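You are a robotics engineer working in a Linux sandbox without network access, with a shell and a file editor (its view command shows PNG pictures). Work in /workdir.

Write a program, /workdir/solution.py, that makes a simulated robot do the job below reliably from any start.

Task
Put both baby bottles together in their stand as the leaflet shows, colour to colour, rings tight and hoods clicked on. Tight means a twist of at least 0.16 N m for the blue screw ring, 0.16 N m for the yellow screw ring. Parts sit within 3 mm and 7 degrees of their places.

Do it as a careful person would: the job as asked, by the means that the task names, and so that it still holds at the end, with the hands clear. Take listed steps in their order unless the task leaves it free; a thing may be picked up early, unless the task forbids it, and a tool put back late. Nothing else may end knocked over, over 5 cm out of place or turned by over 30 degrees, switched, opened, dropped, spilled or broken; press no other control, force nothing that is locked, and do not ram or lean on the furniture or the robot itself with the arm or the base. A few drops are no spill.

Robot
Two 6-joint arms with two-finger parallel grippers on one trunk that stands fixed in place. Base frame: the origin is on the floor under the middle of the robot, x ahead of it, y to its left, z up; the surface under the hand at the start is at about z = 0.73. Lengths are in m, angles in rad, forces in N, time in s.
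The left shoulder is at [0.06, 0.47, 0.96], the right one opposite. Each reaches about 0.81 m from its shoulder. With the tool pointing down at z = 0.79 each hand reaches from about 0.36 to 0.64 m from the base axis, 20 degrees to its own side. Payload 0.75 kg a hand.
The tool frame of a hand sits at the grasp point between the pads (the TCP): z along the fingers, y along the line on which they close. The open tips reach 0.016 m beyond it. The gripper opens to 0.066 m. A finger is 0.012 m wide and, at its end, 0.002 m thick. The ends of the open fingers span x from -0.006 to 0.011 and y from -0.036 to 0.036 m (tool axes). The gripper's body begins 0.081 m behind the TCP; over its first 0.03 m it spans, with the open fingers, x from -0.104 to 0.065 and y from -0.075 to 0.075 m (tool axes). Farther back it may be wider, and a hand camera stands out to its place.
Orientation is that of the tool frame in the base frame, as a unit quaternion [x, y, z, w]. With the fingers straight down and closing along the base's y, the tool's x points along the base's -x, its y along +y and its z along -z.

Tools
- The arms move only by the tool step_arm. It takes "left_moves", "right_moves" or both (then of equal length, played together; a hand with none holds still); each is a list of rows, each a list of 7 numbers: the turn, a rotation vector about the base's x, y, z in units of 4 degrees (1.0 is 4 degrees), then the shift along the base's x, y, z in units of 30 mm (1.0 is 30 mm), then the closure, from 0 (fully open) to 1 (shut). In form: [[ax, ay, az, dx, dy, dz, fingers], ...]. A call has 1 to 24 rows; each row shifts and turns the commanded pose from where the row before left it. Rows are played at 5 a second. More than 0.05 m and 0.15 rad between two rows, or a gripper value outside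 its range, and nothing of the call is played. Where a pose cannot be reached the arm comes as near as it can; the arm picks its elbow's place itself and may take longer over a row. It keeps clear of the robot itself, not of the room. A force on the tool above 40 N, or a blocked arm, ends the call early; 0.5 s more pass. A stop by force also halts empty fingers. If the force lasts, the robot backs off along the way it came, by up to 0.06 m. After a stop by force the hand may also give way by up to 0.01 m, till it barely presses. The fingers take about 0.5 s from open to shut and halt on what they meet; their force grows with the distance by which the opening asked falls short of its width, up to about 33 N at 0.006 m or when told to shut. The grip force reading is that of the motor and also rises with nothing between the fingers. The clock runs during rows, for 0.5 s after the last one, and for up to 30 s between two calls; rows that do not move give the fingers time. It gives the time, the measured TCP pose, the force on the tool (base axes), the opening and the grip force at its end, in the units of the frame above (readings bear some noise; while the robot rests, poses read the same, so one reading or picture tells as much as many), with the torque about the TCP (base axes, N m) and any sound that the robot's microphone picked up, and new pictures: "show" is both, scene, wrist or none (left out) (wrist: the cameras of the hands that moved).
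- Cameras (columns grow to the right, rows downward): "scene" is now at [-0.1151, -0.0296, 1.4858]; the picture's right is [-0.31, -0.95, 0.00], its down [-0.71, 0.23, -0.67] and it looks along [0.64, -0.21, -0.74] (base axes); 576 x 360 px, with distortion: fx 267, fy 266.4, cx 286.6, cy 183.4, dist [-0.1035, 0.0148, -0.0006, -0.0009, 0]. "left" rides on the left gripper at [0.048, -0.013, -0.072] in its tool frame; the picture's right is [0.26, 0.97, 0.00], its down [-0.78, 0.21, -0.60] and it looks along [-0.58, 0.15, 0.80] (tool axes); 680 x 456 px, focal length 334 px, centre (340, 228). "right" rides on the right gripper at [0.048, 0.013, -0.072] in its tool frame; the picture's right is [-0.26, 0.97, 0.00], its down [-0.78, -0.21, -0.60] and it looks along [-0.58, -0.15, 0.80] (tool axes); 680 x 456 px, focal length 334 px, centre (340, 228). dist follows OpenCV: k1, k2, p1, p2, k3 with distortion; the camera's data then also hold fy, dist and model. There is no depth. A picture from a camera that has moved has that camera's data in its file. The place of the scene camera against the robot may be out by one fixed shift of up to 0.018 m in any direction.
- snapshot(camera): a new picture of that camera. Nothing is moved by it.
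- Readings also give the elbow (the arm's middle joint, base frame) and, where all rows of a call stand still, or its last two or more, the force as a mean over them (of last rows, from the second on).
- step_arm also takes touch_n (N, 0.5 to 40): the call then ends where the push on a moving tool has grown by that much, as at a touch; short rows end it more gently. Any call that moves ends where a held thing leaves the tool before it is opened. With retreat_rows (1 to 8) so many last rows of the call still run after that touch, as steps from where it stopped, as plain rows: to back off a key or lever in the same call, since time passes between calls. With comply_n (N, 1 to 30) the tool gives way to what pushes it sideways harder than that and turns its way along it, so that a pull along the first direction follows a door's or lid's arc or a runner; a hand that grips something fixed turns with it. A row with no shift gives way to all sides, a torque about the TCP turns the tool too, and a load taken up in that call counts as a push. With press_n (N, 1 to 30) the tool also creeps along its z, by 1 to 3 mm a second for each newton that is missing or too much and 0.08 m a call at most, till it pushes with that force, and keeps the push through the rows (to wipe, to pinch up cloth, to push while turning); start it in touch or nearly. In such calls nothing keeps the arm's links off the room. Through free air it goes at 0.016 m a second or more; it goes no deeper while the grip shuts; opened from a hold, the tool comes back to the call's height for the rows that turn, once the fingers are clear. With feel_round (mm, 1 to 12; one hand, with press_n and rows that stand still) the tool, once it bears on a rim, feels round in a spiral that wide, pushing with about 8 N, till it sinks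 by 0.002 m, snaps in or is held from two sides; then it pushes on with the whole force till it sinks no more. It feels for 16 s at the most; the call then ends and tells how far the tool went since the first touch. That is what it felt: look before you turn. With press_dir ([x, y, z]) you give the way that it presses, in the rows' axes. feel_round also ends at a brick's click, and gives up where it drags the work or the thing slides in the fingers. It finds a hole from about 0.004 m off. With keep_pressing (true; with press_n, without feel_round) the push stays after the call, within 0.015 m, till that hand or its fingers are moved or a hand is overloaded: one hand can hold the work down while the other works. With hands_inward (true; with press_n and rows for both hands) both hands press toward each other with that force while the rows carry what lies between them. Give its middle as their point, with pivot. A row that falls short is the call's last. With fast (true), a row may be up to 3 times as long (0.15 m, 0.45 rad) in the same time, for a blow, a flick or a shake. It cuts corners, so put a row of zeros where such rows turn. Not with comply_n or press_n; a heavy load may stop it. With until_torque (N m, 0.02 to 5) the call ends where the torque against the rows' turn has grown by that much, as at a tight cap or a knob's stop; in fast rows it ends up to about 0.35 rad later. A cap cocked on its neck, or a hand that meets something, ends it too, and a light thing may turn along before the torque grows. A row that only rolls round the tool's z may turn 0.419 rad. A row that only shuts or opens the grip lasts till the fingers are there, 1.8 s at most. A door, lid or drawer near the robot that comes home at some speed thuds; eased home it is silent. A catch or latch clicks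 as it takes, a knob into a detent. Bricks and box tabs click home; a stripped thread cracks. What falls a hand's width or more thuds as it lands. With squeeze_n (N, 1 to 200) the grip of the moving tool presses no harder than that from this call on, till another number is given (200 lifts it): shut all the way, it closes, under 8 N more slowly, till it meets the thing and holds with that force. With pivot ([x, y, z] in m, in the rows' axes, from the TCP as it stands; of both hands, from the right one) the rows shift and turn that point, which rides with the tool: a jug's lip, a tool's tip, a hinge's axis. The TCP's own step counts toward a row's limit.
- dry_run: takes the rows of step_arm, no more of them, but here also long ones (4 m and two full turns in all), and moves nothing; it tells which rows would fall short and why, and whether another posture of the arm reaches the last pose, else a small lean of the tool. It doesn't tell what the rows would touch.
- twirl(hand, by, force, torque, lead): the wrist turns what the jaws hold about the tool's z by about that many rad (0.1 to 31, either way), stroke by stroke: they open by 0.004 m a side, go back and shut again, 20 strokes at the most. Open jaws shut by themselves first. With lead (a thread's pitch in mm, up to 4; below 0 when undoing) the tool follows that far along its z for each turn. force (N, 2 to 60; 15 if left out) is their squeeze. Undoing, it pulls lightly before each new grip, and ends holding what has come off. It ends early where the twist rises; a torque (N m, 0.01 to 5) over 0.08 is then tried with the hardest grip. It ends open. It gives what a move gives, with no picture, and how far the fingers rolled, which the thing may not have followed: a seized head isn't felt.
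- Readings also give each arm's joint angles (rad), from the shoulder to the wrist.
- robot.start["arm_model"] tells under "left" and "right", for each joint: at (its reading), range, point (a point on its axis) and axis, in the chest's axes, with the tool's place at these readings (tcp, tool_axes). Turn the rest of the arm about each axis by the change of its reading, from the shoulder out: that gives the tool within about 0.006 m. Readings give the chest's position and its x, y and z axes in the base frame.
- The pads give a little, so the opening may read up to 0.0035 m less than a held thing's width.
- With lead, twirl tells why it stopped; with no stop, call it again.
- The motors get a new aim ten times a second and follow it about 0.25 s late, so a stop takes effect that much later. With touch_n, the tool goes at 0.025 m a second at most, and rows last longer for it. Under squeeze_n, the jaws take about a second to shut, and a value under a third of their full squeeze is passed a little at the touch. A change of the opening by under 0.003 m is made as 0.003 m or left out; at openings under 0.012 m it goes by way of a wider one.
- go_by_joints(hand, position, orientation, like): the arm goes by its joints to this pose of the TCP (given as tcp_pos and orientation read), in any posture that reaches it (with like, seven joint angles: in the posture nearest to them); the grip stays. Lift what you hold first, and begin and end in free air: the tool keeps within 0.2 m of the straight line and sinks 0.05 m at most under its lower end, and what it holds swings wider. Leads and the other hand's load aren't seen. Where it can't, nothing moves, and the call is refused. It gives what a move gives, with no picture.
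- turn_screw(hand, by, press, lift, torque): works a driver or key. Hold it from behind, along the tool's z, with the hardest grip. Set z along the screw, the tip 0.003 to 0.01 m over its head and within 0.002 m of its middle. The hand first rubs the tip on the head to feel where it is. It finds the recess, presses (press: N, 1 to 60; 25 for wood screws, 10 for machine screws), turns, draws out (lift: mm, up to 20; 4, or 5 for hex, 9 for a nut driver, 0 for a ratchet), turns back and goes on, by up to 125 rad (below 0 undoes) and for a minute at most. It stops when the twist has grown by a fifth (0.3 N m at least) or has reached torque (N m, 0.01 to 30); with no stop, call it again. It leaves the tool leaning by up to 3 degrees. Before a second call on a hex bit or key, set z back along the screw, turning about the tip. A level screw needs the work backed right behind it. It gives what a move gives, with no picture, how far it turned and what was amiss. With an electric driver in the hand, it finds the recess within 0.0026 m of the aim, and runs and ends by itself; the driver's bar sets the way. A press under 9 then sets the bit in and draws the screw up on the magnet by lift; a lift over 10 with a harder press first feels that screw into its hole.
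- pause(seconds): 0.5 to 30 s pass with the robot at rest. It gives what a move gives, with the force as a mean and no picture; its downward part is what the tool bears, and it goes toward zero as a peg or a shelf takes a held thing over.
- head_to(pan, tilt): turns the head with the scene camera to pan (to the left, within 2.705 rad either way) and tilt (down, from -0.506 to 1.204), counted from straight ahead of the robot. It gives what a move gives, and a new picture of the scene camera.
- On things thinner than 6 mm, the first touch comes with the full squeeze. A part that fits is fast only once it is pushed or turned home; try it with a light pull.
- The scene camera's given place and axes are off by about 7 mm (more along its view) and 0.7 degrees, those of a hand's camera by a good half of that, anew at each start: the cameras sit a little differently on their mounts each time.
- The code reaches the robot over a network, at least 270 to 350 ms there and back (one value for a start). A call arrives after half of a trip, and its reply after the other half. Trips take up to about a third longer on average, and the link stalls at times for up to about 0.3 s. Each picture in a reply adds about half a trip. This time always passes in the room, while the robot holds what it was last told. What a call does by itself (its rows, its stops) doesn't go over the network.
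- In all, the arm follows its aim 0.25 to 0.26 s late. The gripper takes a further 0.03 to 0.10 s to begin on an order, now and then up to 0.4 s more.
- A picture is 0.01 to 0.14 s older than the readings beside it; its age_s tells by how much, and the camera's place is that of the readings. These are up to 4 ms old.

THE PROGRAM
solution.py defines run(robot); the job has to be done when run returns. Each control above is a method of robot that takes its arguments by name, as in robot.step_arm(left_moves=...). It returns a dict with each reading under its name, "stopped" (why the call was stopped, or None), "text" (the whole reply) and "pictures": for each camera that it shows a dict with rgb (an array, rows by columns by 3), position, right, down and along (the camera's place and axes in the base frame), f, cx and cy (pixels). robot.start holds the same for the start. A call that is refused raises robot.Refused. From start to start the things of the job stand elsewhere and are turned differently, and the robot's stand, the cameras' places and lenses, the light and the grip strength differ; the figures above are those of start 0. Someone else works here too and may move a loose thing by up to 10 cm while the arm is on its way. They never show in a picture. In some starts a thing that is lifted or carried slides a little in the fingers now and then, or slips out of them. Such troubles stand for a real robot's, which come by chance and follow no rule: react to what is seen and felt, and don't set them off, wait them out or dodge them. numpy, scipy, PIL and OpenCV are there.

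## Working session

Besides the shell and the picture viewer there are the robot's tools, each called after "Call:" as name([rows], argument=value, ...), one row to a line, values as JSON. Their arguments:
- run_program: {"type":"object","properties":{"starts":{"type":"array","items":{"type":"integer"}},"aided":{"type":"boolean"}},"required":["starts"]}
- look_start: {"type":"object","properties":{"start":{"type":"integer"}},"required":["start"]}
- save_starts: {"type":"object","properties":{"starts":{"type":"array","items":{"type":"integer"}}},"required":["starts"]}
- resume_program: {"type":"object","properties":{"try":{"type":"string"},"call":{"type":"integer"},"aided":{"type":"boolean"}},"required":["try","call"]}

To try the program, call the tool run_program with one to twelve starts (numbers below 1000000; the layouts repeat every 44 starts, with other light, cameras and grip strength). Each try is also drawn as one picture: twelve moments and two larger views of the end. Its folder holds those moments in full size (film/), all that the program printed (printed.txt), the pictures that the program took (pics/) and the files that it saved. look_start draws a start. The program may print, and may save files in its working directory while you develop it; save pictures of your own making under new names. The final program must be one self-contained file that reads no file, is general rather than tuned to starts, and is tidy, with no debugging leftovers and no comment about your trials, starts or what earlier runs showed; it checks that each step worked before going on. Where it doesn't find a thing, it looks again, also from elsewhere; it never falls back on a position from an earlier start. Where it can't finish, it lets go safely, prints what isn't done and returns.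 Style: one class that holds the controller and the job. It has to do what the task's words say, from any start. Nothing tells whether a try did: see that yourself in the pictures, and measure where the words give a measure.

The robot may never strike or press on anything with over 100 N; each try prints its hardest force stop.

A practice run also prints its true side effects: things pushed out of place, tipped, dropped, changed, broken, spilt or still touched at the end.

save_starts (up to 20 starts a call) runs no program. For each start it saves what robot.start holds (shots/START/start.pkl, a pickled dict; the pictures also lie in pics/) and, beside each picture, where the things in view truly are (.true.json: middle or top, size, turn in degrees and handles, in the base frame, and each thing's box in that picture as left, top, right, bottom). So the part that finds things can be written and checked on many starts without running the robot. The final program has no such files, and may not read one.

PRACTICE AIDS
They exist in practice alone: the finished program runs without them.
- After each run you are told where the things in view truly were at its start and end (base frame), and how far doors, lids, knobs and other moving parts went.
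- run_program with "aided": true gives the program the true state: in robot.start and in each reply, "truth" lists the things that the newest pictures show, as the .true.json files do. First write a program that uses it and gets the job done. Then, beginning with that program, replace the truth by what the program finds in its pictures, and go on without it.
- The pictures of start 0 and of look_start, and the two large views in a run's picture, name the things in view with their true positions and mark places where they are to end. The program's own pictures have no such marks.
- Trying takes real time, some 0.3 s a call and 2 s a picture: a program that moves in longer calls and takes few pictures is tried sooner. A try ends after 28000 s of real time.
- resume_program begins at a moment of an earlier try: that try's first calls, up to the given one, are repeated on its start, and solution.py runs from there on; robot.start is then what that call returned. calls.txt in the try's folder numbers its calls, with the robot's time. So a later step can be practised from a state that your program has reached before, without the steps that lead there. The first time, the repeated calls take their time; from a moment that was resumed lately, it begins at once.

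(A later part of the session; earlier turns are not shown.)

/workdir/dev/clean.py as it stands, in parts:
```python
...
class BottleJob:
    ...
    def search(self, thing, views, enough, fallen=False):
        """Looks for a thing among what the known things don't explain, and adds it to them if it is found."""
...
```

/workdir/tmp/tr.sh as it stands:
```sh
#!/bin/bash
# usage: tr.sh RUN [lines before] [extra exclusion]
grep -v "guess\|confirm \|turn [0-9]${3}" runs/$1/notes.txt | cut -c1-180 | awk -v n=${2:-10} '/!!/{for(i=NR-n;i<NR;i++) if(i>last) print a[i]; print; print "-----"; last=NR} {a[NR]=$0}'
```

```bash
cd /workdir; for r in 059_start21 059_start9; do echo "#### $r"; grep -E "^== tighten|turn -?[0-9]|count|stroke|!!|  ring " runs/$r/notes.txt | sed 's/^ *//; s/stand yaw.*//; s/T \[[^,]*, [^,]*, /T /; s/want/w/; s/press/p/; s/count/c/; s/stalls/s/; s/turn //' | cut -c1-120 | grep -v "^c [0-4]\?[0-9]\?[0-9] off"; done | head -230
```

```text
#### 059_start21
!! the left arm stopped short: stopped in row 1 (left hand): the held thing left the tool; the commanded pose is now the
== tighten the blue ring  call 243 t=624.2 cpu 37
stroke left lean 0.20 spins 0.50 -2.19
20 F [-5.0, 5.4, 20.0] T 0.1] w 22 p 17 c 152 rise 0.00 s 0
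20 F [-6.0, 5.2, 19.8] T 0.12] w 22 p 17 c 304 rise 0.01 s 0
20 F [-5.0, 4.3, 19.2] T 0.12] w 22 p 17 c 456 rise 0.00 s 0
18 F [-4.4, 3.8, 19.0] T 0.14] w 22 p 17 c 593 rise 0.02 s 0
2 F [-5.2, 5.5, 18.7] T 0.08] w 22 p 19 c 608 rise -0.04 s 0
c 608 off [-1.5 -1.7  0.2] TRUE z 0.85 rel 279 bottle -91.0 [0.449, 0.039, 0.804] 
2 F [6.5, -8.0, 23.6] T 0.13] w 22 p 17 c 621 rise 0.01 s 0
2 F [7.2, -5.5, 22.3] T 0.12] w 22 p 16 c 637 rise 0.00 s 0
2 F [6.2, -6.8, 21.8] T 0.15] w 22 p 16 c 652 rise 0.03 s 0
2 F [5.1, -6.7, 19.7] T 0.13] w 20 p 14 c 668 rise 0.01 s 0
2 F [4.8, -5.8, 16.3] T 0.12] w 17 p 11 c 683 rise 0.00 s 0
2 F [2.8, -2.8, 13.2] T 0.11] w 15 p 9 c 698 rise -0.01 s 0
2 F [-2.0, 2.8, 14.5] T 0.24] w 15 p 11 c 706 rise 0.12 s 1
2 F [-3.8, 3.6, 20.3] T 0.29] w 21 p 17 c 706 rise 0.17 s 2
2 F [-5.8, 5.2, 24.4] T 0.29] w 27 p 23 c 706 rise 0.17 s 3
2 F [-9.7, 9.0, 27.6] T 0.34] w 30 p 28 c 706 rise 0.22 s 0
c 706 off [-1.4  0.9  0.9] TRUE z 0.849 rel 175 bottle -141.0 [0.449, 0.04, 0.804] 
-2 F [5.0, -4.4, 14.9] T -0.23] w 15 p 10 c 700 rise 0.11 s 1
-2 F [5.3, -4.9, 21.5] T -0.23] w 22 p 17 c 685 rise 0.11 s 0
-2 F [4.8, -5.2, 20.4] T -0.22] w 20 p 15 c 670 rise 0.10 s 0
-2 F [4.9, -4.4, 21.8] T -0.22] w 22 p 17 c 654 rise 0.10 s 0
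-2 F [6.2, -5.6, 22.5] T -0.25] w 22 p 17 c 646 rise 0.13 s 1
-2 F [-3.1, 6.5, 23.7] T -0.25] w 28 p 23 c 646 rise 0.13 s 2
-2 F [-2.4, 7.4, 27.7] T -0.35] w 29 p 26 c 646 rise 0.23 s 3
-2 F [-3.4, 8.8, 29.9] T -0.32] w 30 p 28 c 646 rise 0.20 s 4
-2 F [-5.3, 10.0, 31.5] T -0.17] w 31 p 29 c 631 rise 0.05 s 0
-2 F [-3.9, 9.0, 23.3] T -0.14] w 22 p 20 c 616 rise 0.02 s 0
c 616 off [-1.3  1.2  0.5] TRUE z 0.849 rel 203 bottle -17.0 [0.449, 0.04, 0.804] 
-2 F [1.0, 0.9, 23.4] T -0.13] w 22 p 17 c 602 rise 0.01 s 0
-2 F [5.6, -5.3, 22.4] T -0.13] w 22 p 16 c 587 rise 0.01 s 0
-2 F [5.2, -4.1, 21.3] T -0.14] w 22 p 16 c 572 rise 0.02 s 0
c 572 off [-2.1 -0.9  1.2] TRUE z 0.85 rel 248 bottle -15.0 [0.449, 0.04, 0.804] 
3 F [6.0, -4.4, 25.0] T 0.12] w 22 p 17 c 593 rise 0.00 s 0
2 F [5.2, -6.2, 22.2] T 0.14] w 22 p 15 c 608 rise 0.02 s 0
2 F [4.9, -4.4, 21.0] T 0.12] w 22 p 15 c 623 rise 0.00 s 0
2 F [5.5, -5.7, 20.9] T 0.27] w 22 p 16 c 631 rise 0.15 s 1
2 F [7.6, -7.0, 25.7] T 0.11] w 28 p 22 c 646 rise -0.01 s 0
2 F [0.2, -0.8, 20.2] T 0.29] w 22 p 17 c 654 rise 0.17 s 1
2 F [-1.4, 1.7, 23.1] T 0.36] w 26 p 22 c 654 rise 0.24 s 2
2 F [-6.7, 5.0, 27.8] T 0.41] w 29 p 27 c 654 rise 0.29 s 0
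c 654 off [-2.5  0.7  0.6] TRUE z 0.849 rel 173 bottle -72.0 [0.448, 0.04, 0.804] 
-2 F [4.8, -4.7, 23.2] T -0.31] w 22 p 17 c 648 rise 0.19 s 1
-2 F [6.8, -6.3, 28.4] T -0.31] w 28 p 22 c 648 rise 0.19 s 2
-2 F [7.3, -7.0, 29.9] T -0.29] w 29 p 23 c 633 rise 0.17 s 0
-2 F [4.8, -3.7, 20.4] T -0.23] w 22 p 16 c 625 rise 0.11 s 1
-2 F [6.2, -6.0, 27.0] T -0.28] w 28 p 22 c 625 rise 0.16 s 2
-2 F [-2.0, 4.3, 24.5] T -0.2] w 29 p 23 c 610 rise 0.08 s 0
-2 F [-2.5, 6.3, 20.9] T -0.26] w 22 p 19 c 602 rise 0.14 s 1
-2 F [-4.1, 8.5, 27.0] T -0.26] w 28 p 25 c 587 rise 0.14 s 0
-2 F [-4.3, 7.2, 22.1] T -0.25] w 22 p 20 c 579 rise 0.13 s 1
-2 F [-6.1, 10.2, 27.1] T -0.31] w 28 p 26 c 579 rise 0.19 s 2
c 579 off [-2.1  2.1  0.7] TRUE z 0.849 rel 173 bottle 81.0 [0.448, 0.041, 0.804] 
-2 F [6.5, -6.0, 25.5] T -0.27] w 29 p 18 c 581 rise 0.15 s 3
-2 F [8.2, -7.5, 30.4] T -0.32] w 30 p 24 c 581 rise 0.20 s 4
-2 F [8.6, -8.1, 30.0] T -0.3] w 31 p 24 c 581 rise 0.18 s 5
-2 F [6.4, -5.3, 32.3] T -0.3] w 32 p 26 c 581 rise 0.18 s 6
-2 F [10.5, -9.1, 33.4] T -0.32] w 33 p 27 c 581 rise 0.20 s 7
-2 F [1.9, 0.8, 30.4] T -0.3] w 34 p 27 c 581 rise 0.18 s 8
-2 F [-2.4, 8.5, 31.5] T -0.37] w 35 p 30 c 581 rise 0.25 s 9
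-2 F [-4.5, 9.5, 32.6] T -0.09] w 35 p 32 c 566 rise -0.03 s 0
-2 F [-3.9, 8.5, 24.1] T -0.12] w 22 p 19 c 550 rise 0.00 s 0
-2 F [-3.6, 8.3, 21.3] T -0.11] w 22 p 18 c 535 rise -0.01 s 0
c 535 off [-2.   1.6  0.4] TRUE z 0.849 rel 218 bottle -169.0 [0.448, 0.041, 0.804] 
-2 F [4.4, -4.4, 24.4] T -0.16] w 22 p 17 c 522 rise 0.04 s 0
c 522 off [-3.3 -0.9  0.1] TRUE z 0.85 rel 233 bottle -168.0 [0.448, 0.04, 0.804] 
10 F [5.3, -6.2, 21.8] T 0.11] w 22 p 17 c 597 rise -0.01 s 0
2 F [-2.3, 2.8, 19.6] T 0.15] w 22 p 17 c 612 rise 0.03 s 0
2 F [-3.2, 2.4, 20.1] T 0.11] w 22 p 19 c 627 rise -0.01 s 0
2 F [-4.1, 3.2, 20.5] T 0.14] w 22 p 20 c 643 rise 0.02 s 0
2 F [-5.6, 3.9, 20.9] T 0.11] w 22 p 21 c 658 rise -0.01 s 0
2 F [-7.1, 6.3, 20.0] T 0.12] w 19 p 18 c 674 rise 0.00 s 0
c 674 off [-3.1 -1.1  0.3] TRUE z 0.849 rel 87 bottle -174.0 [0.448, 0.04, 0.804] 
2 F [3.8, -4.9, 16.4] T 0.15] w 16 p 11 c 687 rise 0.03 s 0
2 F [4.1, -4.4, 15.4] T 0.2] w 15 p 10 c 695 rise 0.08 s 1
2 F [5.9, -6.1, 20.5] T 0.21] w 21 p 15 c 710 rise 0.09 s 0
2 F [4.0, -4.7, 15.5] T 0.2] w 15 p 10 c 718 rise 0.08 s 1
2 F [4.3, -4.6, 19.3] T 0.23] w 21 p 15 c 718 rise 0.11 s 2
2 F [3.2, -4.4, 22.7] T 0.35] w 27 p 21 c 718 rise 0.23 s 0
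c 718 off [-3.8  1.1  0.5] TRUE z 0.849 rel 33 bottle 151.0 [0.446, 0.04, 0.804] 
-2 F [5.1, -4.4, 17.2] T -0.2] w 15 p 10 c 712 rise 0.08 s 1
-2 F [5.5, -4.4, 20.7] T -0.22] w 21 p 15 c 697 rise 0.10 s 0
-2 F [4.6, -4.6, 16.9] T -0.18] w 17 p 11 c 681 rise 0.06 s 0
-2 F [6.1, -4.7, 19.5] T -0.17] w 21 p 15 c 666 rise 0.05 s 0
-2 F [6.4, -5.8, 23.2] T -0.12] w 22 p 17 c 650 rise 0.00 s 0
-2 F [0.5, 1.0, 18.2] T -0.15] w 22 p 16 c 635 rise 0.03 s 0
-2 F [-1.6, 4.7, 21.8] T -0.14] w 22 p 18 c 620 rise 0.02 s 0
-2 F [-1.8, 6.1, 21.8] T -0.17] w 22 p 18 c 604 rise 0.05 s 0
-2 F [-2.6, 5.9, 22.0] T -0.13] w 22 p 18 c 589 rise 0.01 s 0
-2 F [-3.1, 5.9, 21.1] T -0.15] w 22 p 18 c 574 rise 0.03 s 0
c 574 off [ 0.2  1.3 -0.4] TRUE z 0.849 rel 115 bottle -137.0 [0.446, 0.041, 0.804] 
-2 F [6.8, -6.5, 21.2] T -0.12] w 22 p 17 c 560 rise 0.00 s 0
-2 F [7.6, -7.4, 22.0] T -0.15] w 22 p 17 c 545 rise 0.03 s 0
-2 F [6.5, -6.1, 22.2] T -0.12] w 22 p 17 c 529 rise 0.00 s 0
c 529 off [-0.9 -0.4 -0.9] TRUE z 0.849 rel 160 bottle -136.0 [0.446, 0.042, 0.804] 
9 F [5.6, -6.2, 21.5] T 0.14] w 22 p 17 c 597 rise 0.02 s 0
2 F [-1.6, 2.6, 18.8] T 0.12] w 22 p 17 c 612 rise 0.00 s 0
2 F [-1.7, 3.0, 20.6] T 0.18] w 22 p 19 c 627 rise 0.05 s 0
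2 F [-1.8, 3.5, 19.8] T 0.23] w 22 p 20 c 635 rise 0.10 s 1
2 F [-4.7, 6.2, 26.4] T 0.25] w 28 p 26 c 651 rise 0.12 s 0
2 F [-4.6, 4.9, 20.5] T 0.3] w 21 p 20 c 658 rise 0.17 s 1
1 F [-6.3, 7.3, 25.7] T 0.25] w 27 p 26 c 666 rise 0.12 s 0
c 666 off [-1.9 -0.8 -0. ] TRUE z 0.849 rel 24 bottle -148.0 [0.445, 0.041, 0.804] 
2 F [4.3, -4.5, 17.4] T 0.31] w 17 p 12 c 672 rise 0.18 s 1
2 F [4.8, -5.0, 19.8] T 0.31] w 22 p 17 c 672 rise 0.18 s 2
2 F [7.0, -7.2, 24.5] T 0.37] w 28 p 23 c 672 rise 0.24 s 0
c 672 off [-0.8 -0.4  0.1] TRUE z 0.849 rel 24 bottle 165.0 [0.446, 0.04, 0.804] 
-2 F [6.2, -4.9, 22.2] T -0.27] w 22 p 17 c 666 rise 0.14 s 1
-2 F [8.2, -7.1, 26.9] T -0.2] w 28 p 23 c 651 rise 0.07 s 0
-2 F [6.7, -5.6, 20.4] T -0.15] w 22 p 18 c 635 rise 0.02 s 0
-2 F [4.5, -2.3, 21.1] T -0.15] w 22 p 19 c 620 rise 0.02 s 0
-2 F [5.8, -6.2, 23.3] T -0.1] w 22 p 19 c 604 rise -0.03 s 0
-2 F [-1.0, 5.4, 19.9] T -0.13] w 22 p 18 c 589 rise 0.00 s 0
-2 F [-2.4, 4.4, 19.8] T -0.13] w 22 p 20 c 574 rise 0.00 s 0
-2 F [-2.1, 4.7, 22.3] T -0.12] w 22 p 21 c 558 rise -0.01 s 0
-2 F [-2.9, 6.7, 21.0] T -0.12] w 22 p 21 c 543 rise -0.01 s 0
-2 F [-4.3, 7.0, 21.6] T -0.17] w 22 p 21 c 527 rise 0.04 s 0
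c 527 off [-0.3  2.  -0.4] TRUE z 0.849 rel 144 bottle -160.0 [0.446, 0.042, 0.804] 
-2 F [6.0, -5.5, 24.3] T -0.13] w 22 p 17 c 514 rise 0.00 s 0
c 514 off [-1.6 -0.3 -0.7] TRUE z 0.849 rel 159 bottle -160.0 [0.446, 0.042, 0.804] 
11 F [6.5, -5.7, 21.0] T 0.16] w 22 p 17 c 597 rise 0.02 s 0
2 F [-3.2, 3.5, 19.2] T 0.18] w 22 p 18 c 612 rise 0.04 s 0
2 F [-3.6, 3.6, 21.3] T 0.18] w 22 p 19 c 627 rise 0.04 s 0
2 F [-4.1, 4.4, 20.1] T 0.25] w 22 p 20 c 635 rise 0.11 s 1
2 F [-5.4, 5.8, 26.4] T 0.36] w 28 p 26 c 635 rise 0.22 s 2
1 F [-6.2, 6.7, 27.4] T 0.41] w 29 p 28 c 635 rise 0.27 s 0
c 635 off [-2.4  1.2 -0.4] TRUE z 0.849 rel 20 bottle -171.0 [0.444, 0.041, 0.804] 
-2 F [3.9, -3.3, 20.9] T -0.25] w 22 p 17 c 629 rise 0.11 s 1
-2 F [8.2, -8.1, 27.9] T -0.29] w 28 p 23 c 614 rise 0.15 s 0
-2 F [5.2, -6.0, 21.2] T -0.18] w 22 p 17 c 599 rise 0.04 s 0
-2 F [5.6, -4.1, 20.9] T -0.19] w 22 p 18 c 583 rise 0.05 s 0
-2 F [6.4, -6.1, 21.4] T -0.26] w 22 p 18 c 576 rise 0.12 s 1
-2 F [-0.2, 3.5, 24.1] T -0.29] w 28 p 24 c 576 rise 0.15 s 2
-2 F [-3.3, 6.7, 27.4] T -0.2] w 29 p 28 c 560 rise 0.06 s 0
-2 F [-1.8, 5.6, 23.2] T -0.17] w 22 p 22 c 545 rise 0.03 s 0
-2 F [-1.9, 7.0, 21.1] T -0.16] w 22 p 21 c 529 rise 0.02 s 0
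-2 F [-3.8, 8.9, 22.7] T -0.18] w 22 p 22 c 514 rise 0.04 s 0
c 514 off [-0.7  1.7 -0.5] TRUE z 0.849 rel 71 bottle -66.0 [0.445, 0.042, 0.804] 
-2 F [5.1, -6.5, 21.5] T -0.15] w 22 p 17 c 501 rise 0.01 s 0
-2 F [6.6, -6.1, 20.8] T -0.12] w 22 p 17 c 485 rise -0.02 s 0
15 F [-3.3, 3.4, 19.2] T 0.32] w 22 p 17 c 591 rise 0.18 s 1
2 F [-5.1, 5.5, 23.6] T 0.32] w 28 p 23 c 591 rise 0.18 s 2
2 F [-6.6, 5.0, 26.8] T 0.39] w 29 p 27 c 591 rise 0.25 s 0
c 591 off [-2.2  0.7 -0.5] TRUE z 0.849 rel 31 bottle -144.0 [0.444, 0.041, 0.804] 
-2 F [3.4, -2.8, 23.4] T -0.19] w 22 p 17 c 578 rise 0.05 s 0
-2 F [4.9, -4.8, 22.0] T -0.14] w 22 p 16 c 562 rise 0.00 s 0
-2 F [4.0, -2.6, 22.7] T -0.14] w 22 p 16 c 547 rise 0.00 s 0
-2 F [5.0, -3.7, 21.7] T -0.11] w 22 p 16 c 531 rise -0.03 s 0
-2 F [-1.4, 1.1, 19.8] T -0.1] w 22 p 16 c 516 rise -0.04 s 0
-2 F [-1.8, 3.1, 19.8] T -0.1] w 22 p 17 c 501 rise -0.04 s 0
-2 F [-2.1, 4.3, 20.0] T -0.1] w 22 p 19 c 485 rise -0.04 s 0
-2 F [-2.2, 6.8, 22.4] T -0.11] w 22 p 20 c 470 rise -0.03 s 0
17 F [-4.4, 3.7, 18.9] T 0.3] w 22 p 17 c 591 rise 0.16 s 1
2 F [-6.1, 6.5, 23.8] T 0.3] w 28 p 23 c 591 rise 0.16 s 2
1 F [-6.6, 5.2, 27.4] T 0.33] w 29 p 27 c 591 rise 0.19 s 3
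ring 0.91 height 102.1 -> 102.7 TRUE z 0.849 rel 21 bottle -167.0 [0.444, 0.041, 0.804] 
== tighten the yellow ring  call 658 t=1536.7 cpu 59
stroke right lean 0.00 spins 2.54 -0.95
26 F [0.9, 1.4, 21.9] T 0.11] w 22 p 17 c 198 rise 0.00 s 0
26 F [3.2, 4.2, 23.6] T 0.12] w 22 p 17 c 396 rise 0.01 s 0
26 F [3.6, 4.5, 23.8] T 0.15] w 22 p 17 c 595 rise 0.03 s 0
c 595 off [ 0.6 -1.3  0.1] TRUE z 0.85 rel 14 bottle -142.0 [0.445, -0.068, 0.804] 
2 F [-5.1, -4.2, 21.8] T 0.1] w 22 p 17 c 608 rise -0.01 s 0
2 F [-5.7, -5.7, 21.8] T 0.11] w 22 p 17 c 623 rise 0.00 s 0
2 F [-5.7, -5.3, 21.1] T 0.13] w 22 p 17 c 639 rise 0.02 s 0
2 F [-0.1, -0.1, 22.3] T 0.14] w 22 p 18 c 654 rise 0.02 s 0
2 F [-4.0, -3.9, 19.7] T 0.08] w 20 p 15 c 670 rise -0.03 s 0
2 F [-4.0, -3.8, 16.0] T 0.12] w 16 p 12 c 685 rise 0.00 s 0
2 F [-0.1, 0.6, 15.0] T 0.1] w 15 p 11 c 700 rise -0.01 s 0
2 F [1.1, 1.1, 17.6] T 0.09] w 15 p 11 c 716 rise -0.02 s 0
2 F [-4.5, -4.0, 13.8] T 0.09] w 15 p 9 c 731 rise -0.02 s 0
2 F [1.0, 0.9, 15.4] T 0.12] w 15 p 10 c 747 rise 0.01 s 0
2 F [3.4, 3.1, 17.9] T 0.14] w 15 p 10 c 762 rise 0.03 s 0
2 F [-0.1, 1.9, 14.0] T 0.1] w 15 p 8 c 777 rise -0.01 s 0
2 F [2.4, 2.2, 15.2] T 0.1] w 15 p 9 c 793 rise -0.01 s 0
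c 793 off [ 0.8 -1.5  0. ] TRUE z 0.849 rel 182 bottle -148.0 [0.446, -0.069, 0.804] 
2 F [-1.9, -0.7, 17.8] T 0.1] w 17 p 12 c 806 rise -0.01 s 0
2 F [-2.2, -1.9, 18.0] T 0.13] w 20 p 14 c 822 rise 0.02 s 0
2 F [-6.0, -5.3, 21.4] T 0.18] w 22 p 17 c 837 rise 0.07 s 0
2 F [-4.0, -4.5, 22.5] T 0.18] w 24 p 20 c 852 rise 0.07 s 0
2 F [-4.5, -4.8, 24.2] T 0.25] w 25 p 22 c 860 rise 0.14 s 1
2 F [-0.9, -0.9, 28.2] T 0.23] w 28 p 25 c 875 rise 0.12 s 0
2 F [-2.0, -0.6, 26.5] T 0.31] w 25 p 22 c 883 rise 0.20 s 1
2 F [4.1, 4.7, 31.1] T 0.36] w 28 p 24 c 883 rise 0.24 s 2
2 F [-0.2, -0.6, 27.2] T 0.35] w 29 p 23 c 883 rise 0.23 s 3
ring 0.84 height 100.5 -> 102.9 TRUE z 0.849 rel 110 bottle 147.0 [0.445, -0.069, 0.804] 
#### 059_start9
== tighten the blue ring  call 306 t=773.9 cpu 50
stroke left lean 0.40 spins 0.17 -1.71
14 F [-7.2, 3.4, 19.5] T 0.14] w 22 p 17 c 106 rise 0.00 s 0
14 F [-7.9, 2.6, 20.1] T 0.15] w 22 p 17 c 212 rise 0.00 s 0
14 F [-6.8, 2.5, 19.6] T 0.13] w 22 p 17 c 317 rise -0.01 s 0
14 F [1.8, -4.7, 21.8] T 0.11] w 22 p 17 c 423 rise -0.03 s 0
14 F [-6.7, 1.6, 19.6] T 0.18] w 22 p 17 c 529 rise 0.04 s 0
c 529 off [-2.9 -1.   1.3] TRUE z 0.851 rel 118 bottle -139.0 [0.5, 0.039, 0.804] 
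9 F [-4.1, 2.7, 19.9] T 0.14] w 22 p 17 c 596 rise 0.00 s 0
2 F [-4.9, 2.4, 21.8] T 0.09] w 22 p 18 c 612 rise -0.05 s 0
2 F [-6.2, 2.9, 20.2] T 0.14] w 22 p 18 c 627 rise 0.00 s 0
1 F [-7.7, 3.2, 22.7] T 0.12] w 22 p 19 c 635 rise -0.02 s 0
c 635 off [-3.5 -0.1  1.1] TRUE z 0.85 rel 11 bottle -140.0 [0.5, 0.04, 0.804] 
2 F [5.4, -5.4, 23.6] T 0.13] w 22 p 17 c 648 rise -0.01 s 0
2 F [6.1, -6.0, 19.9] T 0.05] w 21 p 15 c 664 rise -0.08 s 0
2 F [5.5, -6.4, 16.8] T 0.07] w 18 p 12 c 679 rise -0.06 s 0
2 F [1.5, -2.5, 15.3] T 0.19] w 15 p 10 c 694 rise 0.06 s 0
2 F [-3.4, 0.9, 14.2] T 0.25] w 15 p 10 c 702 rise 0.11 s 1
2 F [-4.3, 0.3, 19.4] T 0.35] w 21 p 17 c 702 rise 0.21 s 2
2 F [-9.7, 2.7, 25.4] T 0.36] w 27 p 23 c 702 rise 0.22 s 0
c 702 off [-3.2  3.2  1.1] TRUE z 0.849 rel 302 bottle -176.0 [0.499, 0.041, 0.804] 
-2 F [5.7, -3.4, 14.8] T -0.22] w 15 p 10 c 696 rise 0.08 s 1
-2 F [8.6, -7.6, 24.4] T -0.36] w 23 p 18 c 696 rise 0.22 s 2
-2 F [9.5, -9.6, 29.6] T -0.39] w 29 p 23 c 696 rise 0.26 s 3
-2 F [6.0, -6.2, 26.9] T -0.22] w 30 p 24 c 681 rise 0.08 s 0
-2 F [-4.3, 3.2, 19.9] T -0.14] w 21 p 16 c 666 rise 0.01 s 0
-2 F [-3.2, 4.5, 20.9] T -0.13] w 22 p 18 c 650 rise -0.01 s 0
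-2 F [-3.2, 5.2, 21.3] T -0.16] w 22 p 19 c 635 rise 0.02 s 0
c 635 off [-0.1  0.  -0.4] TRUE z 0.85 rel 4 bottle -132.0 [0.5, 0.041, 0.804] 
-2 F [5.7, -6.7, 23.9] T -0.17] w 22 p 17 c 621 rise 0.04 s 0
-2 F [4.9, -4.3, 21.9] T -0.14] w 22 p 16 c 606 rise 0.01 s 0
-2 F [4.7, -4.3, 22.3] T -0.17] w 22 p 16 c 591 rise 0.04 s 0
-2 F [0.7, 0.3, 20.9] T -0.13] w 22 p 16 c 575 rise -0.01 s 0
c 575 off [ 0.9 -3.1 -0.2] TRUE z 0.85 rel 63 bottle -124.0 [0.501, 0.04, 0.804] 
3 F [6.1, -5.9, 23.5] T 0.09] w 22 p 17 c 596 rise -0.04 s 0
2 F [4.4, -5.3, 22.1] T 0.07] w 22 p 16 c 612 rise -0.06 s 0
2 F [3.1, -2.4, 22.3] T 0.1] w 22 p 16 c 627 rise -0.03 s 0
2 F [-3.4, 2.6, 18.4] T 0.13] w 22 p 16 c 642 rise 0.00 s 0
2 F [-1.8, 1.2, 21.7] T 0.05] w 22 p 18 c 658 rise -0.08 s 0
2 F [-6.5, 3.1, 19.1] T 0.11] w 19 p 15 c 673 rise -0.01 s 0
```

```bash
cd /workdir && sh tmp/tr.sh 059_start17 70 | cut -c1-200
```

```text
      stand 0.79 True moved [-0.3 -0.5 -0.5] yaw 0.7
      lined up 0.011 [ 0.8  1.2 -1.4] tilt 0.010 TRUE d [1. 2.] z 0.862 tilt 1 mine z 0.8635
      settle 0 miss [-0.   0.9  0.8] 0.005
      settle 1 miss [-0.6 -0.1 -0.8] 0.006
      held 0.89 w 0.0269 foot [ 1.3  0.5 25.6] -> [ 1.2  0.5 25.2] axis [-0.026 -0.008 -1.   ] -> [-0.011 -0.004 -1.   ]
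      stand 0.80 True moved [ 0.2 -0.1 -0. ] yaw 0.8
      lined up 0.011 [ 0.6 -0.   0.8] tilt 0.016 TRUE d [1. 0.] z 0.864 tilt 2 mine z 0.8658
      lower 2 miss [1.1 0.4 1.3] F [-10.0, -7.9, 1.2] w 0.0272
      lowered miss [ 0.1  0.1 -0.6] F [-4.2, -3.1, 5.4] w 0.0277
      held 0.80 w 0.0274 foot [ 1.2  0.5 25.2] -> [ 1.1 -0.4 23.5] axis [-0.011 -0.004 -1.   ] -> [ 0.036 -0.012 -0.999]
      lined up 0 [ 1.  -0.6  2.4] tilt 0.047 TRUE d [ 0. -1.] z 0.853 tilt 2 mine z 0.8564
      stand 0.85 True moved [ 1.   0.9 -0.2] yaw 1.0
   on seat 0.96 [-0.7 -0.6  2.4] tilt 0.005 TRUE d [-1. -1.] z 0.854 tilt 0 mine z 0.8560
== put the ring for the blue socket in place  call 231 t=575.7 cpu 42
   plan blue ring->blue right lean 0.60 low 0.003 cost 0.45+0.67 from [ 0.381 -0.213  0.74 ] to [ 0.507 -0.     0.855] tilt 0.00 early False
      near blue ring 0.99 moved [-0.1  0.   1.5]
      settle 0 miss [-2.1 -2.4 -1.5] 0.012
      settle 1 miss [-0.2  0.8  0.3] 0.002
      lower 26 miss [-0.2  1.   0.4] F [1.3, 2.0, 1.8] w 0.0655
      lower 14 miss [0.7 2.4 0.5] F [-1.5, -1.8, 1.9] w 0.0655
      lower 2 miss [2.2 4.3 1.7] F [-4.9, -5.4, 2.7] w 0.0655
      lowered miss [0.1 3.  1.6] F [-3.7, -5.6, 3.0] w 0.0655
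      gripped 0.0538 33.0
      held 0.93 w 0.0538 foot [-3.4  0.  16. ] -> [-4.5  0.4 16.5] axis [ 0.565  0.    -0.825] -> [ 0.558  0.002 -0.83 ]
   plan blue ring->blue right lean 0.59 low 0.003 cost 0.00+0.68 from [ 0.379 -0.214  0.757] to [ 0.507 -0.     0.855] tilt 0.00 early False
      held 0.96 w 0.0538 foot [-4.5  0.4 16.5] -> [-4.3  0.4 16.3] axis [ 0.558  0.002 -0.83 ] -> [ 0.552  0.003 -0.834]
      held 0.87 w 0.0538 foot [-4.3  0.4 16.3] -> [-4.4  0.3 16.3] axis [ 0.552  0.003 -0.834] -> [ 0.557  0.004 -0.83 ]
      stand 0.76 True moved [-1.  -0.6 -0.2] yaw 0.8
      settle 0 miss [ 1.5 -2.  -0.4] 0.011
      held 0.89 w 0.0538 foot [-4.4  0.3 16.3] -> [-4.4  0.3 16.3] axis [ 0.557  0.004 -0.83 ] -> [ 0.557  0.004 -0.831]
      stand 0.78 True moved [ 0.2 -0.   0.1] yaw 0.9
      settle 0 miss [ 1.  -2.3 -1.7] 0.012
      settle 1 miss [-0.5  0.6  0.7] 0.011
      settle 2 miss [-0.4  0.1 -0.3] 0.011
      held 0.94 w 0.0538 foot [-4.4  0.3 16.3] -> [-4.4  0.2 16.3] axis [ 0.557  0.004 -0.831] -> [ 0.565  0.004 -0.825]
      stand 0.75 True moved [ 0. -0. -0.] yaw 0.9
      lined up 0.013 [ 0.6 -0.4  0.1] tilt 0.011 TRUE d [ 1. -1.] z 0.865 tilt 1 mine z 0.8677
      lower 2 miss [-3.1 -0.  -6.8] F [-0.3, 1.6, 6.8] w 0.0538
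      settle 0 miss [-0.5 -0.3  0.9] 0.014
      held 0.91 w 0.0538 foot [-4.4  0.2 16.3] -> [-4.6  0.1 15.9] axis [ 0.565  0.004 -0.825] -> [ 0.598  0.004 -0.801]
      stand 0.85 True moved [-0.6  0.1  0.9] yaw 1.3
      lined up 0.013 [ 0.9 -0.5 -2.1] tilt 0.039 TRUE d [ 0. -1.] z 0.863 tilt 3 mine z 0.8666
      settle 0 miss [-1.5  0.4 -0.9] 0.015
      settle 1 miss [0.8 0.4 0.5] 0.004
      settle 2 miss [1.7 0.1 1.4] 0.006
      settle 3 miss [-0.   0.1 -0.4] 0.003
      held 0.95 w 0.0538 foot [-4.6  0.1 15.9] -> [-4.8  0.2 15.7] axis [ 0.598  0.004 -0.801] -> [ 0.617  0.003 -0.787]
      stand 0.70 True moved [ 0.1 -0.2 -0.3] yaw 1.3
      lined up 0.013 [-0.2 -0.3  0.3] tilt 0.026 TRUE d [0. 0.] z 0.866 tilt 1 mine z 0.8687
      lower 2 miss [-3.3  0.1 -6.4] F [0.5, 1.0, 6.3] w 0.0538
      settle 0 miss [ 0.3 -0.3 -0.9] 0.005
      held 0.97 w 0.0538 foot [-4.8  0.2 15.7] -> [-5.1  0.2 15.5] axis [ 0.617  0.003 -0.787] -> [ 0.645  0.003 -0.764]
      stand 0.82 True moved [ 0.1  0.7 -0.1] yaw 1.1
      lined up 0.013 [-1.  -0.6  0.6] tilt 0.038 TRUE d [-3. -1.] z 0.866 tilt 2 mine z 0.8689
      settle 0 miss [ 0.7 -0.2  0.7] 0.002
      settle 1 miss [-0.2 -0.3 -1.6] 0.003
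      held 0.99 w 0.0538 foot [-5.1  0.2 15.5] -> [-5.2  0.2 15.6] axis [ 0.645  0.003 -0.764] -> [ 0.646  0.004 -0.763]
      stand 0.64 True moved [ 0.2  0.2 -0.3] yaw 1.0
      lined up 0.013 [ 0.  -0.1  1.4] tilt 0.003 TRUE d [-1.  1.] z 0.868 tilt 0 mine z 0.8694
      lower 2 miss [-2.3 -1.1 -6.9] F [0.4, 1.9, 7.4] w 0.0538
      settle 0 miss [1.2 0.5 3.4] 0.008
      settle 1 miss [-0.6 -0.4 -0.9] 0.006
      settle 2 miss [-0.1 -0.1 -0.6] 0.006
      held 0.83 w 0.0538 foot [-5.2  0.2 15.6] -> [-4.6  0.3 14.6] axis [ 0.646  0.004 -0.763] -> [ 0.676  0.005 -0.737]
      stand 0.46 False moved [0.4 1.  0.2] yaw -0.4
      lined up 0.013 [-0.1 -0.1  1.4] tilt 0.044 TRUE d [ 0. -1.] z 0.867 tilt 0 mine z 0.8694
      lower 2 miss [-3.4  1.8 -1.4] F [-0.4, 0.1, 3.4] w 0.0538
      lowered miss [-4.2  1.5 -3.4] F [1.5, 0.8, 5.7] w 0.0538
      held 0.80 w 0.0538 foot [-4.6  0.3 14.6] -> [-4.7  0.5 14.4] axis [ 0.676  0.005 -0.737] -> [ 0.694  0.005 -0.72 ]
      lined up 0 [ 4.3 -1.7  3.4] tilt 0.020 TRUE d [-2. -1.] z 0.854 tilt 2 mine z 0.8584
  !! the blue ring didn't go into its seat t=723.2 calls=285
-----
  !! the right hand was held up on its way t=729.1 calls=286
-----
  !! the right hand was held up on its way t=732.0 calls=287
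-----
  !! the right hand was held up on its way t=734.0 calls=288
-----
```

View /workdir/runs/059_start17/film.png

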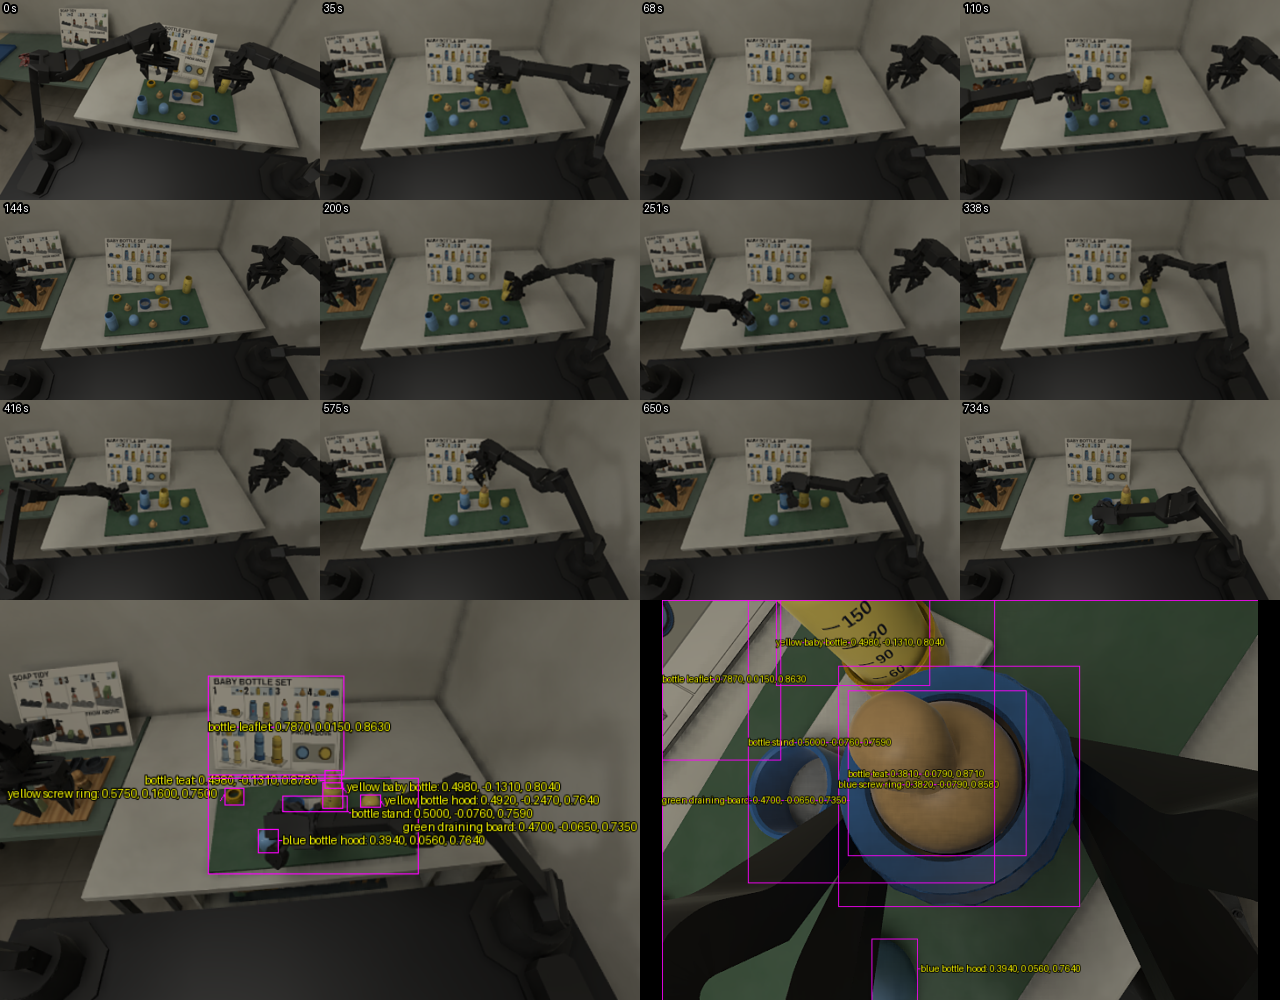

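```bash
cd /workdir && cat > tmp/turns4.py <<'EOF'
import sys,re,glob
for r in sorted(glob.glob('runs/0[34]*')):
    try: txt=open(r+'/notes.txt').read()
    except: continue
    for seg in re.split(r'\n(?===)',txt):
        if not seg.startswith('== tighten'): continue
        out=[];tot=0;prev=None;st=''
        for l in seg.splitlines():
            m=re.search(r'stroke (\w+) lean (\S+)',l)
            if m: st=m[1][0]+m[2]
            m=re.search(r'TRUE z (\S+) rel (\d+) bottle (\S+)',l)
            if m:
                rel=int(m[2])
                if prev is not None: tot+=((prev-rel+20)%360)-20
                prev=rel
                out.append((tot,f'[{tot}]'))
            m=re.search(r'turn (\d+) F \[(\S+), \S+ (\S+)\] T \[\S+, \S+, (\S+)\]',l)
            if m: out.append((tot,f'{m[1]}:{float(m[2]):+.0f}/{float(m[4])*100:.0f}'))
        if tot>600: print(r[5:],seg[15:19],st,'CATCH' if tot<850 else 'ok   ',' '.join(s for t,s in out if t>560))
EOF
python3 tmp/turns4.py; grep -E "^== tighten|turn -?[0-9]|count|stroke|!!|  ring " runs/059_start9/notes.txt | sed 's/^ *//; s/stand yaw.*//; s/T \[[^,]*, [^,]*, /T /; s/want/w/; s/press/p/; s/count/c/; s/stalls/s/; s/turn //' | cut -c1-120 | grep -v "^c [0-4]\?[0-9]\?[0-9] off" | sed -n 42,120p
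```

```text
033_start0 blue r0.00 ok    [606] 4:+2/8 8:-0/13 12:+6/11 16:+5/14 20:+6/10 24:+6/11 28:+5/12 32:+3/4 36:+2/12 [807] 4:+6/16 8:+1/14 12:+3/27 16:+8/40 [870]
033_start0 yell r0.00 ok    [606] 4:+2/14 8:-0/7 12:-1/11 16:+2/10 20:-1/13 24:-1/14 28:+1/13 32:-1/17 36:+1/14 [805] 4:+4/9 8:+2/17 12:+4/20 16:+1/32 20:+0/38 [863] 4:+2/33 8:+1/39 [864]
033_start1 blue l0.20 ok    [672] 4:+7/13 8:+7/13 12:+3/15 16:-5/15 20:-8/16 24:-9/17 [806] 4:+8/15 8:+2/14 12:+9/37 16:-6/36 [870]
033_start1 yell r0.00 ok    [606] 4:-9/11 8:-4/13 12:-8/14 16:-3/13 20:-1/13 24:+5/11 28:+5/17 32:+7/14 36:+4/10 [808] 4:-3/17 8:+1/21 12:+2/43 16:+4/46 [870]
033_start13 blue r0.00 ok    [609] 4:-0/13 8:+1/6 12:-4/13 16:+4/7 20:+6/13 24:-4/8 28:-3/10 32:-3/15 36:-1/12 [810] 4:+1/18 8:+1/22 12:+1/19 16:-3/31 20:+8/36 [861]
033_start2 blue l0.10 ok    [628] 4:+9/14 8:+7/14 12:+9/11 16:+2/12 20:-6/13 24:-5/12 28:-8/16 [785] 4:+10/14 8:+8/20 12:+10/18 16:+5/42 20:-4/40 [857]
033_start2 yell r0.00 ok    [608] 4:-2/15 8:+1/8 12:+4/19 16:-3/15 20:-1/16 24:+0/15 28:-0/18 32:-3/13 36:+3/14 [809] 4:+4/15 8:+4/19 12:+1/31 16:-4/42 [865]
035_start5 blue l0.10 ok    [611] 9:+9/11 3:+7/14 3:-6/13 3:-9/9 2:-4/10 [732] 4:-2/-6 3:+9/14 3:-0/10 3:+6/9 3:-7/13 3:-8/20 1:-8/19 [850] 4:+5/-5 3:+10/34 3:+4/36 [868]
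035_start5 yell r0.00 ok    [599] 16:+2/15 3:+5/15 3:+0/10 3:-8/12 3:-4/17 2:-6/16 [798] 4:-2/-4 3:+3/22 3:+4/22 3:+5/22 3:-1/39 3:+2/37 [870]
037_start0 blue r0.00 ok    [595] 10:-1/11 3:+2/13 3:-2/11 3:-5/5 3:-7/12 3:-2/11 3:-0/15 2:-2/13 [793] 4:+4/3 3:+2/13 3:+1/14 3:-2/18 3:-6/37 3:+4/38 [861]
037_start0 yell r0.00 ok    [599] 19:+4/11 3:+6/12 3:+6/14 3:+5/11 2:+5/14 [800] 4:-1/-3 3:+2/11 3:+3/22 3:+4/25 3:+8/38 [868]
037_start20 blue r0.10 CATCH [612] 7:+7/8 3:+5/9 3:+7/6 3:+5/8 3:-4/7 3:-4/13 2:-5/10 [766] 4:-3/-2 3:+7/6 3:+8/12 3:+5/13 3:+2/30 3:-3/32 [838]
037_start20 yell r0.00 ok    [597] 17:+6/8 3:+5/1 3:+4/2 3:+3/3 3:+3/3 1:-0/8 [795] 4:+3/-7 3:+3/13 3:+3/9 3:+4/16 3:+4/32 3:+6/33 [863]
037_start41 blue r0.00 ok    [598] 14:-5/7 3:-6/11 3:-8/6 3:-1/9 3:-1/13 3:+4/11 1:-2/15 [794] 4:-4/-10 3:+3/13 3:+6/18 3:+3/26 3:+1/33 [859]
037_start41 yell r0.00 ok    [601] 14:+0/7 3:+6/8 3:+1/3 3:+2/6 3:+4/10 3:+6/8 1:+3/5 [799] 4:-0/3 3:-2/18 3:-1/13 3:-1/32 3:+3/29 [860]
037_start7 blue l0.20 ok    [684] 4:+1/-1 3:+8/10 3:+8/14 3:+6/13 3:-5/11 3:-6/17 3:-7/16 [820] 4:+4/-6 3:+9/18 3:+8/23 3:+7/40 3:-5/43 [867]
037_start7 yell r0.00 ok    [597] 19:-6/9 3:-5/8 3:-5/14 3:-1/9 2:+2/11 [795] 4:-1/-8 3:-4/16 3:+0/17 3:+7/24 3:+0/37 [866] [866] 2:-3/7 2:-3/7 2:+1/7 [866] 5:+5/31 3:+5/38 3:+6/38 [867]
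038_start21 blue l0.10 CATCH [686] 4:+2/-3 3:+9/34 3:+11/37 [720]
038_start27 blue l0.20 ok    [689] 4:+1/-7 3:+7/11 3:+6/14 3:+8/13 3:-5/15 3:-6/23 3:-8/20 [824] 4:-3/-6 3:+10/21 3:+11/42 3:+7/38 [867]
038_start27 yell r0.00 ok    [601] 13:-4/12 3:-5/11 3:-2/13 3:-3/9 3:-0/9 3:+3/10 2:+6/13 [799] 4:+3/-5 3:-4/12 3:+5/15 3:+2/22 3:+2/34 [864]
038_start34 blue r0.00 ok    [598] 19:+5/8 3:+2/10 3:+0/10 3:-3/11 2:+0/13 [798] 4:+3/-3 3:-2/17 3:-2/20 3:+4/23 3:+7/37 3:+6/37 [869]
038_start34 yell r0.00 ok    [598] 18:-0/11 3:-1/11 3:+3/14 3:+1/14 3:-0/19 [798] 4:+4/-10 3:+0/16 3:+2/16 3:+0/24 3:-0/36 3:-3/41 [868]
038_start38 blue l0.70 CATCH [581] 4:+5/-11 3:+14/11 3:-8/20 [627] 4:+11/-24 3:+14/11 3:-8/14 [674] 4:+15/-4 3:+12/9 3:-9/20 [723] 4:+12/-13 3:+14/37 3:-9/40 [723]
038_start38 yell r0.20 CATCH [610] 6:+10/15 3:+11/14 3:+10/14 3:-6/14 3:-6/14 2:-8/15 [733] 4:+4/6 3:+12/39 3:+11/38 [733]
038_start42 blue l0.00 ok    [603] 10:-1/14 3:-1/11 3:+3/9 3:+2/6 3:+4/9 3:+3/12 3:+3/12 2:+2/11 [801] 4:-1/-8 3:-4/14 3:+0/21 3:+0/28 3:+3/40 [865]
038_start42 yell r0.00 ok    [599] 16:-1/5 3:-1/11 3:+4/9 3:+8/8 3:+3/13 2:+5/11 [798] 4:+4/-3 3:+4/13 3:-3/17 3:-1/32 3:+1/30 3:+1/25 3:+7/30 3:+7/34 [863]
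038_start9 blue l0.30 ok    [636] 4:+4/-11 3:+11/8 3:+8/8 3:-6/12 3:-8/18 [727] 4:+10/-1 3:+6/10 3:+11/9 3:-8/12 3:-8/17 [817] 4:+1/-14 3:+10/20 3:+7/21 3:-8/33 3:-9/35 [861]
038_start9 yell r0.20 CATCH [649] 6:+11/7 3:+10/3 3:+1/21 3:-4/36 3:-3/31 [725]
042_start38 blue l0.60 CATCH [635] 4:+4/-9 3:+10/19 3:+9/35 3:-4/34 [631]
043_start38 blue l0.70 CATCH [609] 4:+0/-5 3:+10/11 3:-6/17 2:-6/17 [672] 4:-1/-10 3:+12/12 3:-5/20 2:-5/17 [732] [732] 2:+8/7 2:+6/5 2:-7/8 [732] [732] 2:+9/8 2:+5/3 2:-8/5 [732] 4:+4/-18 3:+13/13 3:-6/25 2:-9/28 [789]
045_start21 blue l0.10 CATCH [611] 9:+8/10 3:+11/15 3:+5/14 3:-3/17 3:-3/12 3:-5/13 [765] 4:+11/0 3:+10/20 3:+11/18 3:+10/25 3:+1/44 [837]
045_start21 yell r0.00 ok    [602] 19:-5/7 3:-4/13 3:+4/14 3:+0/18 2:+4/18 [803] 4:-5/-9 3:-6/19 3:-8/19 3:-8/33 3:-4/35 [868]
045_start28 blue r0.30 CATCH [638] 4:-1/-9 3:+8/9 3:+5/11 3:-6/13 3:-5/13 [730] 4:+9/-2 3:+10/30 3:+10/36 [745]
045_start28 yell r0.00 CATCH [596] 15:-4/12 3:+0/11 3:-1/35 3:+1/43 [713]
045_start38 blue r0.40 ok    [610] 4:+6/-6 3:+11/17 3:-6/14 2:-6/15 [674] 4:+0/-1 3:+11/11 3:-4/15 2:-5/12 [738] 4:+13/4 3:+14/14 3:-5/10 2:-5/15 [802] 4:+9/-4 3:+12/17 3:-4/18 2:-5/30 [862] 4:-7/-19 3:+12/44 3:-5/45 [870]
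045_start38 yell r0.00 CATCH [595] 14:-6/17 3:-7/14 3:+0/15 3:-2/38 3:+6/42 [716]
045_start9 blue l0.40 CATCH [646] 4:+9/-10 3:+10/10 3:+10/5 3:-4/9 3:-6/32 2:-8/45 [724]
045_start9 yell r0.30 CATCH [641] 18:-4/2 [750] 17:-3/35 1:-5/38 [823] 4:+0/0 3:+12/40 3:+14/37 [823]
046_start28 yell r0.00 ok    [597] [666] [673] [681] [688] [695] [703] [711] [718] [725] [733] [740] [748] [755] [763] [770] [778] [786] [793] [793] [802] [810] [816] [824] [830] [838] [845] [853] [859] [862] [862] [863] [863] [863] [862] [855] [848] [840] [833] [825] [819] [811] [803] [796] [803] [809] [817] [825] [832] [839] [846] [854] [860] [861] [862] [862] [864] [865] [865] [865] [865] [865] [865] [865] [865] [865] [865] [865] [865] [865]
c 681 off [-0.4 -2.9 -0.2] TRUE z 0.849 rel 318 bottle -125.0 [0.499, 0.04, 0.804] 
2 F [2.8, -3.1, 15.6] T 0.1] w 15 p 10 c 694 rise -0.01 s 0
2 F [3.6, -4.0, 17.2] T 0.09] w 15 p 10 c 710 rise -0.02 s 0
2 F [2.0, -3.1, 14.8] T 0.08] w 15 p 8 c 725 rise -0.03 s 0
2 F [-2.0, 2.8, 13.1] T 0.12] w 15 p 8 c 741 rise 0.01 s 0
2 F [-3.2, 0.9, 15.0] T 0.1] w 15 p 10 c 756 rise -0.01 s 0
2 F [-3.1, 1.0, 14.5] T 0.16] w 15 p 10 c 771 rise 0.05 s 0
2 F [-4.3, 2.2, 15.5] T 0.11] w 15 p 10 c 787 rise 0.00 s 0
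c 787 off [-1.  -2.8 -0.3] TRUE z 0.849 rel 217 bottle -134.0 [0.499, 0.04, 0.804] 
2 F [5.1, -5.7, 17.1] T 0.15] w 16 p 11 c 800 rise 0.04 s 0
2 F [7.1, -7.7, 17.7] T 0.17] w 19 p 13 c 816 rise 0.06 s 0
2 F [7.0, -8.0, 19.7] T 0.12] w 21 p 16 c 831 rise 0.01 s 0
2 F [0.6, -1.4, 22.3] T 0.2] w 23 p 19 c 846 rise 0.09 s 0
2 F [-4.7, 2.3, 23.4] T 0.32] w 25 p 21 c 854 rise 0.21 s 1
2 F [-6.8, 2.2, 27.2] T 0.36] w 28 p 25 c 854 rise 0.25 s 2
2 F [-10.3, 3.4, 29.2] T 0.45] w 29 p 27 c 854 rise 0.34 s 3
ring 0.87 height 100.5 -> 101.9 TRUE z 0.849 rel 162 bottle 173.0 [0.497, 0.042, 0.804] 
!! the yellow ring slid in the fingers t=1153.6 calls=480
== tighten the yellow ring  call 519 t=1243.3 cpu 60
stroke right lean 0.20 spins 1.70 -0.18
14 F [2.1, 1.4, 20.6] T 0.06] w 22 p 17 c 106 rise 0.00 s 0
14 F [-4.8, -5.3, 20.4] T 0.11] w 22 p 17 c 212 rise 0.03 s 0
14 F [-3.9, -6.8, 19.5] T 0.06] w 22 p 17 c 317 rise 0.00 s 0
14 F [-5.6, -5.4, 19.8] T 0.12] w 22 p 17 c 423 rise 0.04 s 0
14 F [-4.5, -6.4, 20.8] T 0.09] w 22 p 17 c 529 rise 0.00 s 0
c 529 off [ 0.1 -2.5  1. ] TRUE z 0.851 rel 255 bottle -161.0 [0.497, -0.069, 0.804] 
9 F [7.6, 6.3, 23.5] T 0.06] w 22 p 17 c 596 rise -0.01 s 0
2 F [-2.1, -4.7, 19.4] T 0.07] w 22 p 16 c 612 rise 0.00 s 0
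2 F [-1.7, -4.3, 20.7] T 0.08] w 22 p 18 c 627 rise 0.00 s 0
1 F [-4.8, -6.7, 20.5] T 0.11] w 22 p 18 c 635 rise 0.03 s 0
c 635 off [-0.8 -2.8  1.3] TRUE z 0.85 rel 148 bottle -161.0 [0.496, -0.069, 0.804] 
2 F [7.7, 7.1, 22.6] T 0.08] w 22 p 17 c 648 rise 0.00 s 0
2 F [7.1, 7.2, 21.7] T 0.1] w 21 p 16 c 664 rise 0.02 s 0
2 F [5.8, 4.7, 17.4] T 0.06] w 18 p 12 c 679 rise -0.02 s 0
2 F [3.7, 3.2, 15.5] T 0.1] w 15 p 9 c 694 rise 0.02 s 0
2 F [-3.3, -4.3, 12.4] T 0.07] w 15 p 9 c 710 rise -0.01 s 0
2 F [-3.4, -5.1, 16.2] T 0.1] w 15 p 11 c 725 rise 0.02 s 0
2 F [-4.6, -5.0, 13.6] T 0.09] w 15 p 10 c 741 rise 0.01 s 0
c 741 off [-0.4 -2.9  1.2] TRUE z 0.849 rel 42 bottle -163.0 [0.496, -0.069, 0.804] 
2 F [3.6, 3.9, 17.2] T 0.08] w 15 p 10 c 754 rise 0.00 s 0
2 F [4.4, 4.2, 16.2] T 0.07] w 15 p 9 c 769 rise -0.01 s 0
2 F [4.7, 4.6, 14.2] T 0.09] w 15 p 8 c 785 rise 0.01 s 0
2 F [5.7, 4.5, 15.8] T 0.11] w 16 p 10 c 800 rise 0.03 s 0
2 F [6.5, 4.2, 18.4] T 0.12] w 19 p 12 c 816 rise 0.04 s 0
2 F [-2.5, -4.1, 19.4] T 0.1] w 21 p 15 c 831 rise 0.02 s 0
2 F [-4.9, -5.9, 21.1] T 0.14] w 23 p 18 c 846 rise 0.06 s 0
c 846 off [-0.  -1.3  0.4] TRUE z 0.849 rel 309 bottle -178.0 [0.497, -0.068, 0.804] 
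2 F [5.4, 4.7, 25.8] T 0.15] w 25 p 18 c 860 rise 0.07 s 0
2 F [2.2, 2.4, 24.6] T 0.27] w 25 p 18 c 867 rise 0.19 s 1
2 F [6.8, 6.1, 28.6] T 0.26] w 28 p 22 c 867 rise 0.18 s 2
2 F [-1.0, -1.6, 27.0] T 0.27] w 29 p 22 c 867 rise 0.19 s 3
ring 0.86 height 100.5 -> 102.0 TRUE z 0.849 rel 285 bottle 148.0 [0.496, -0.068, 0.804] 
```

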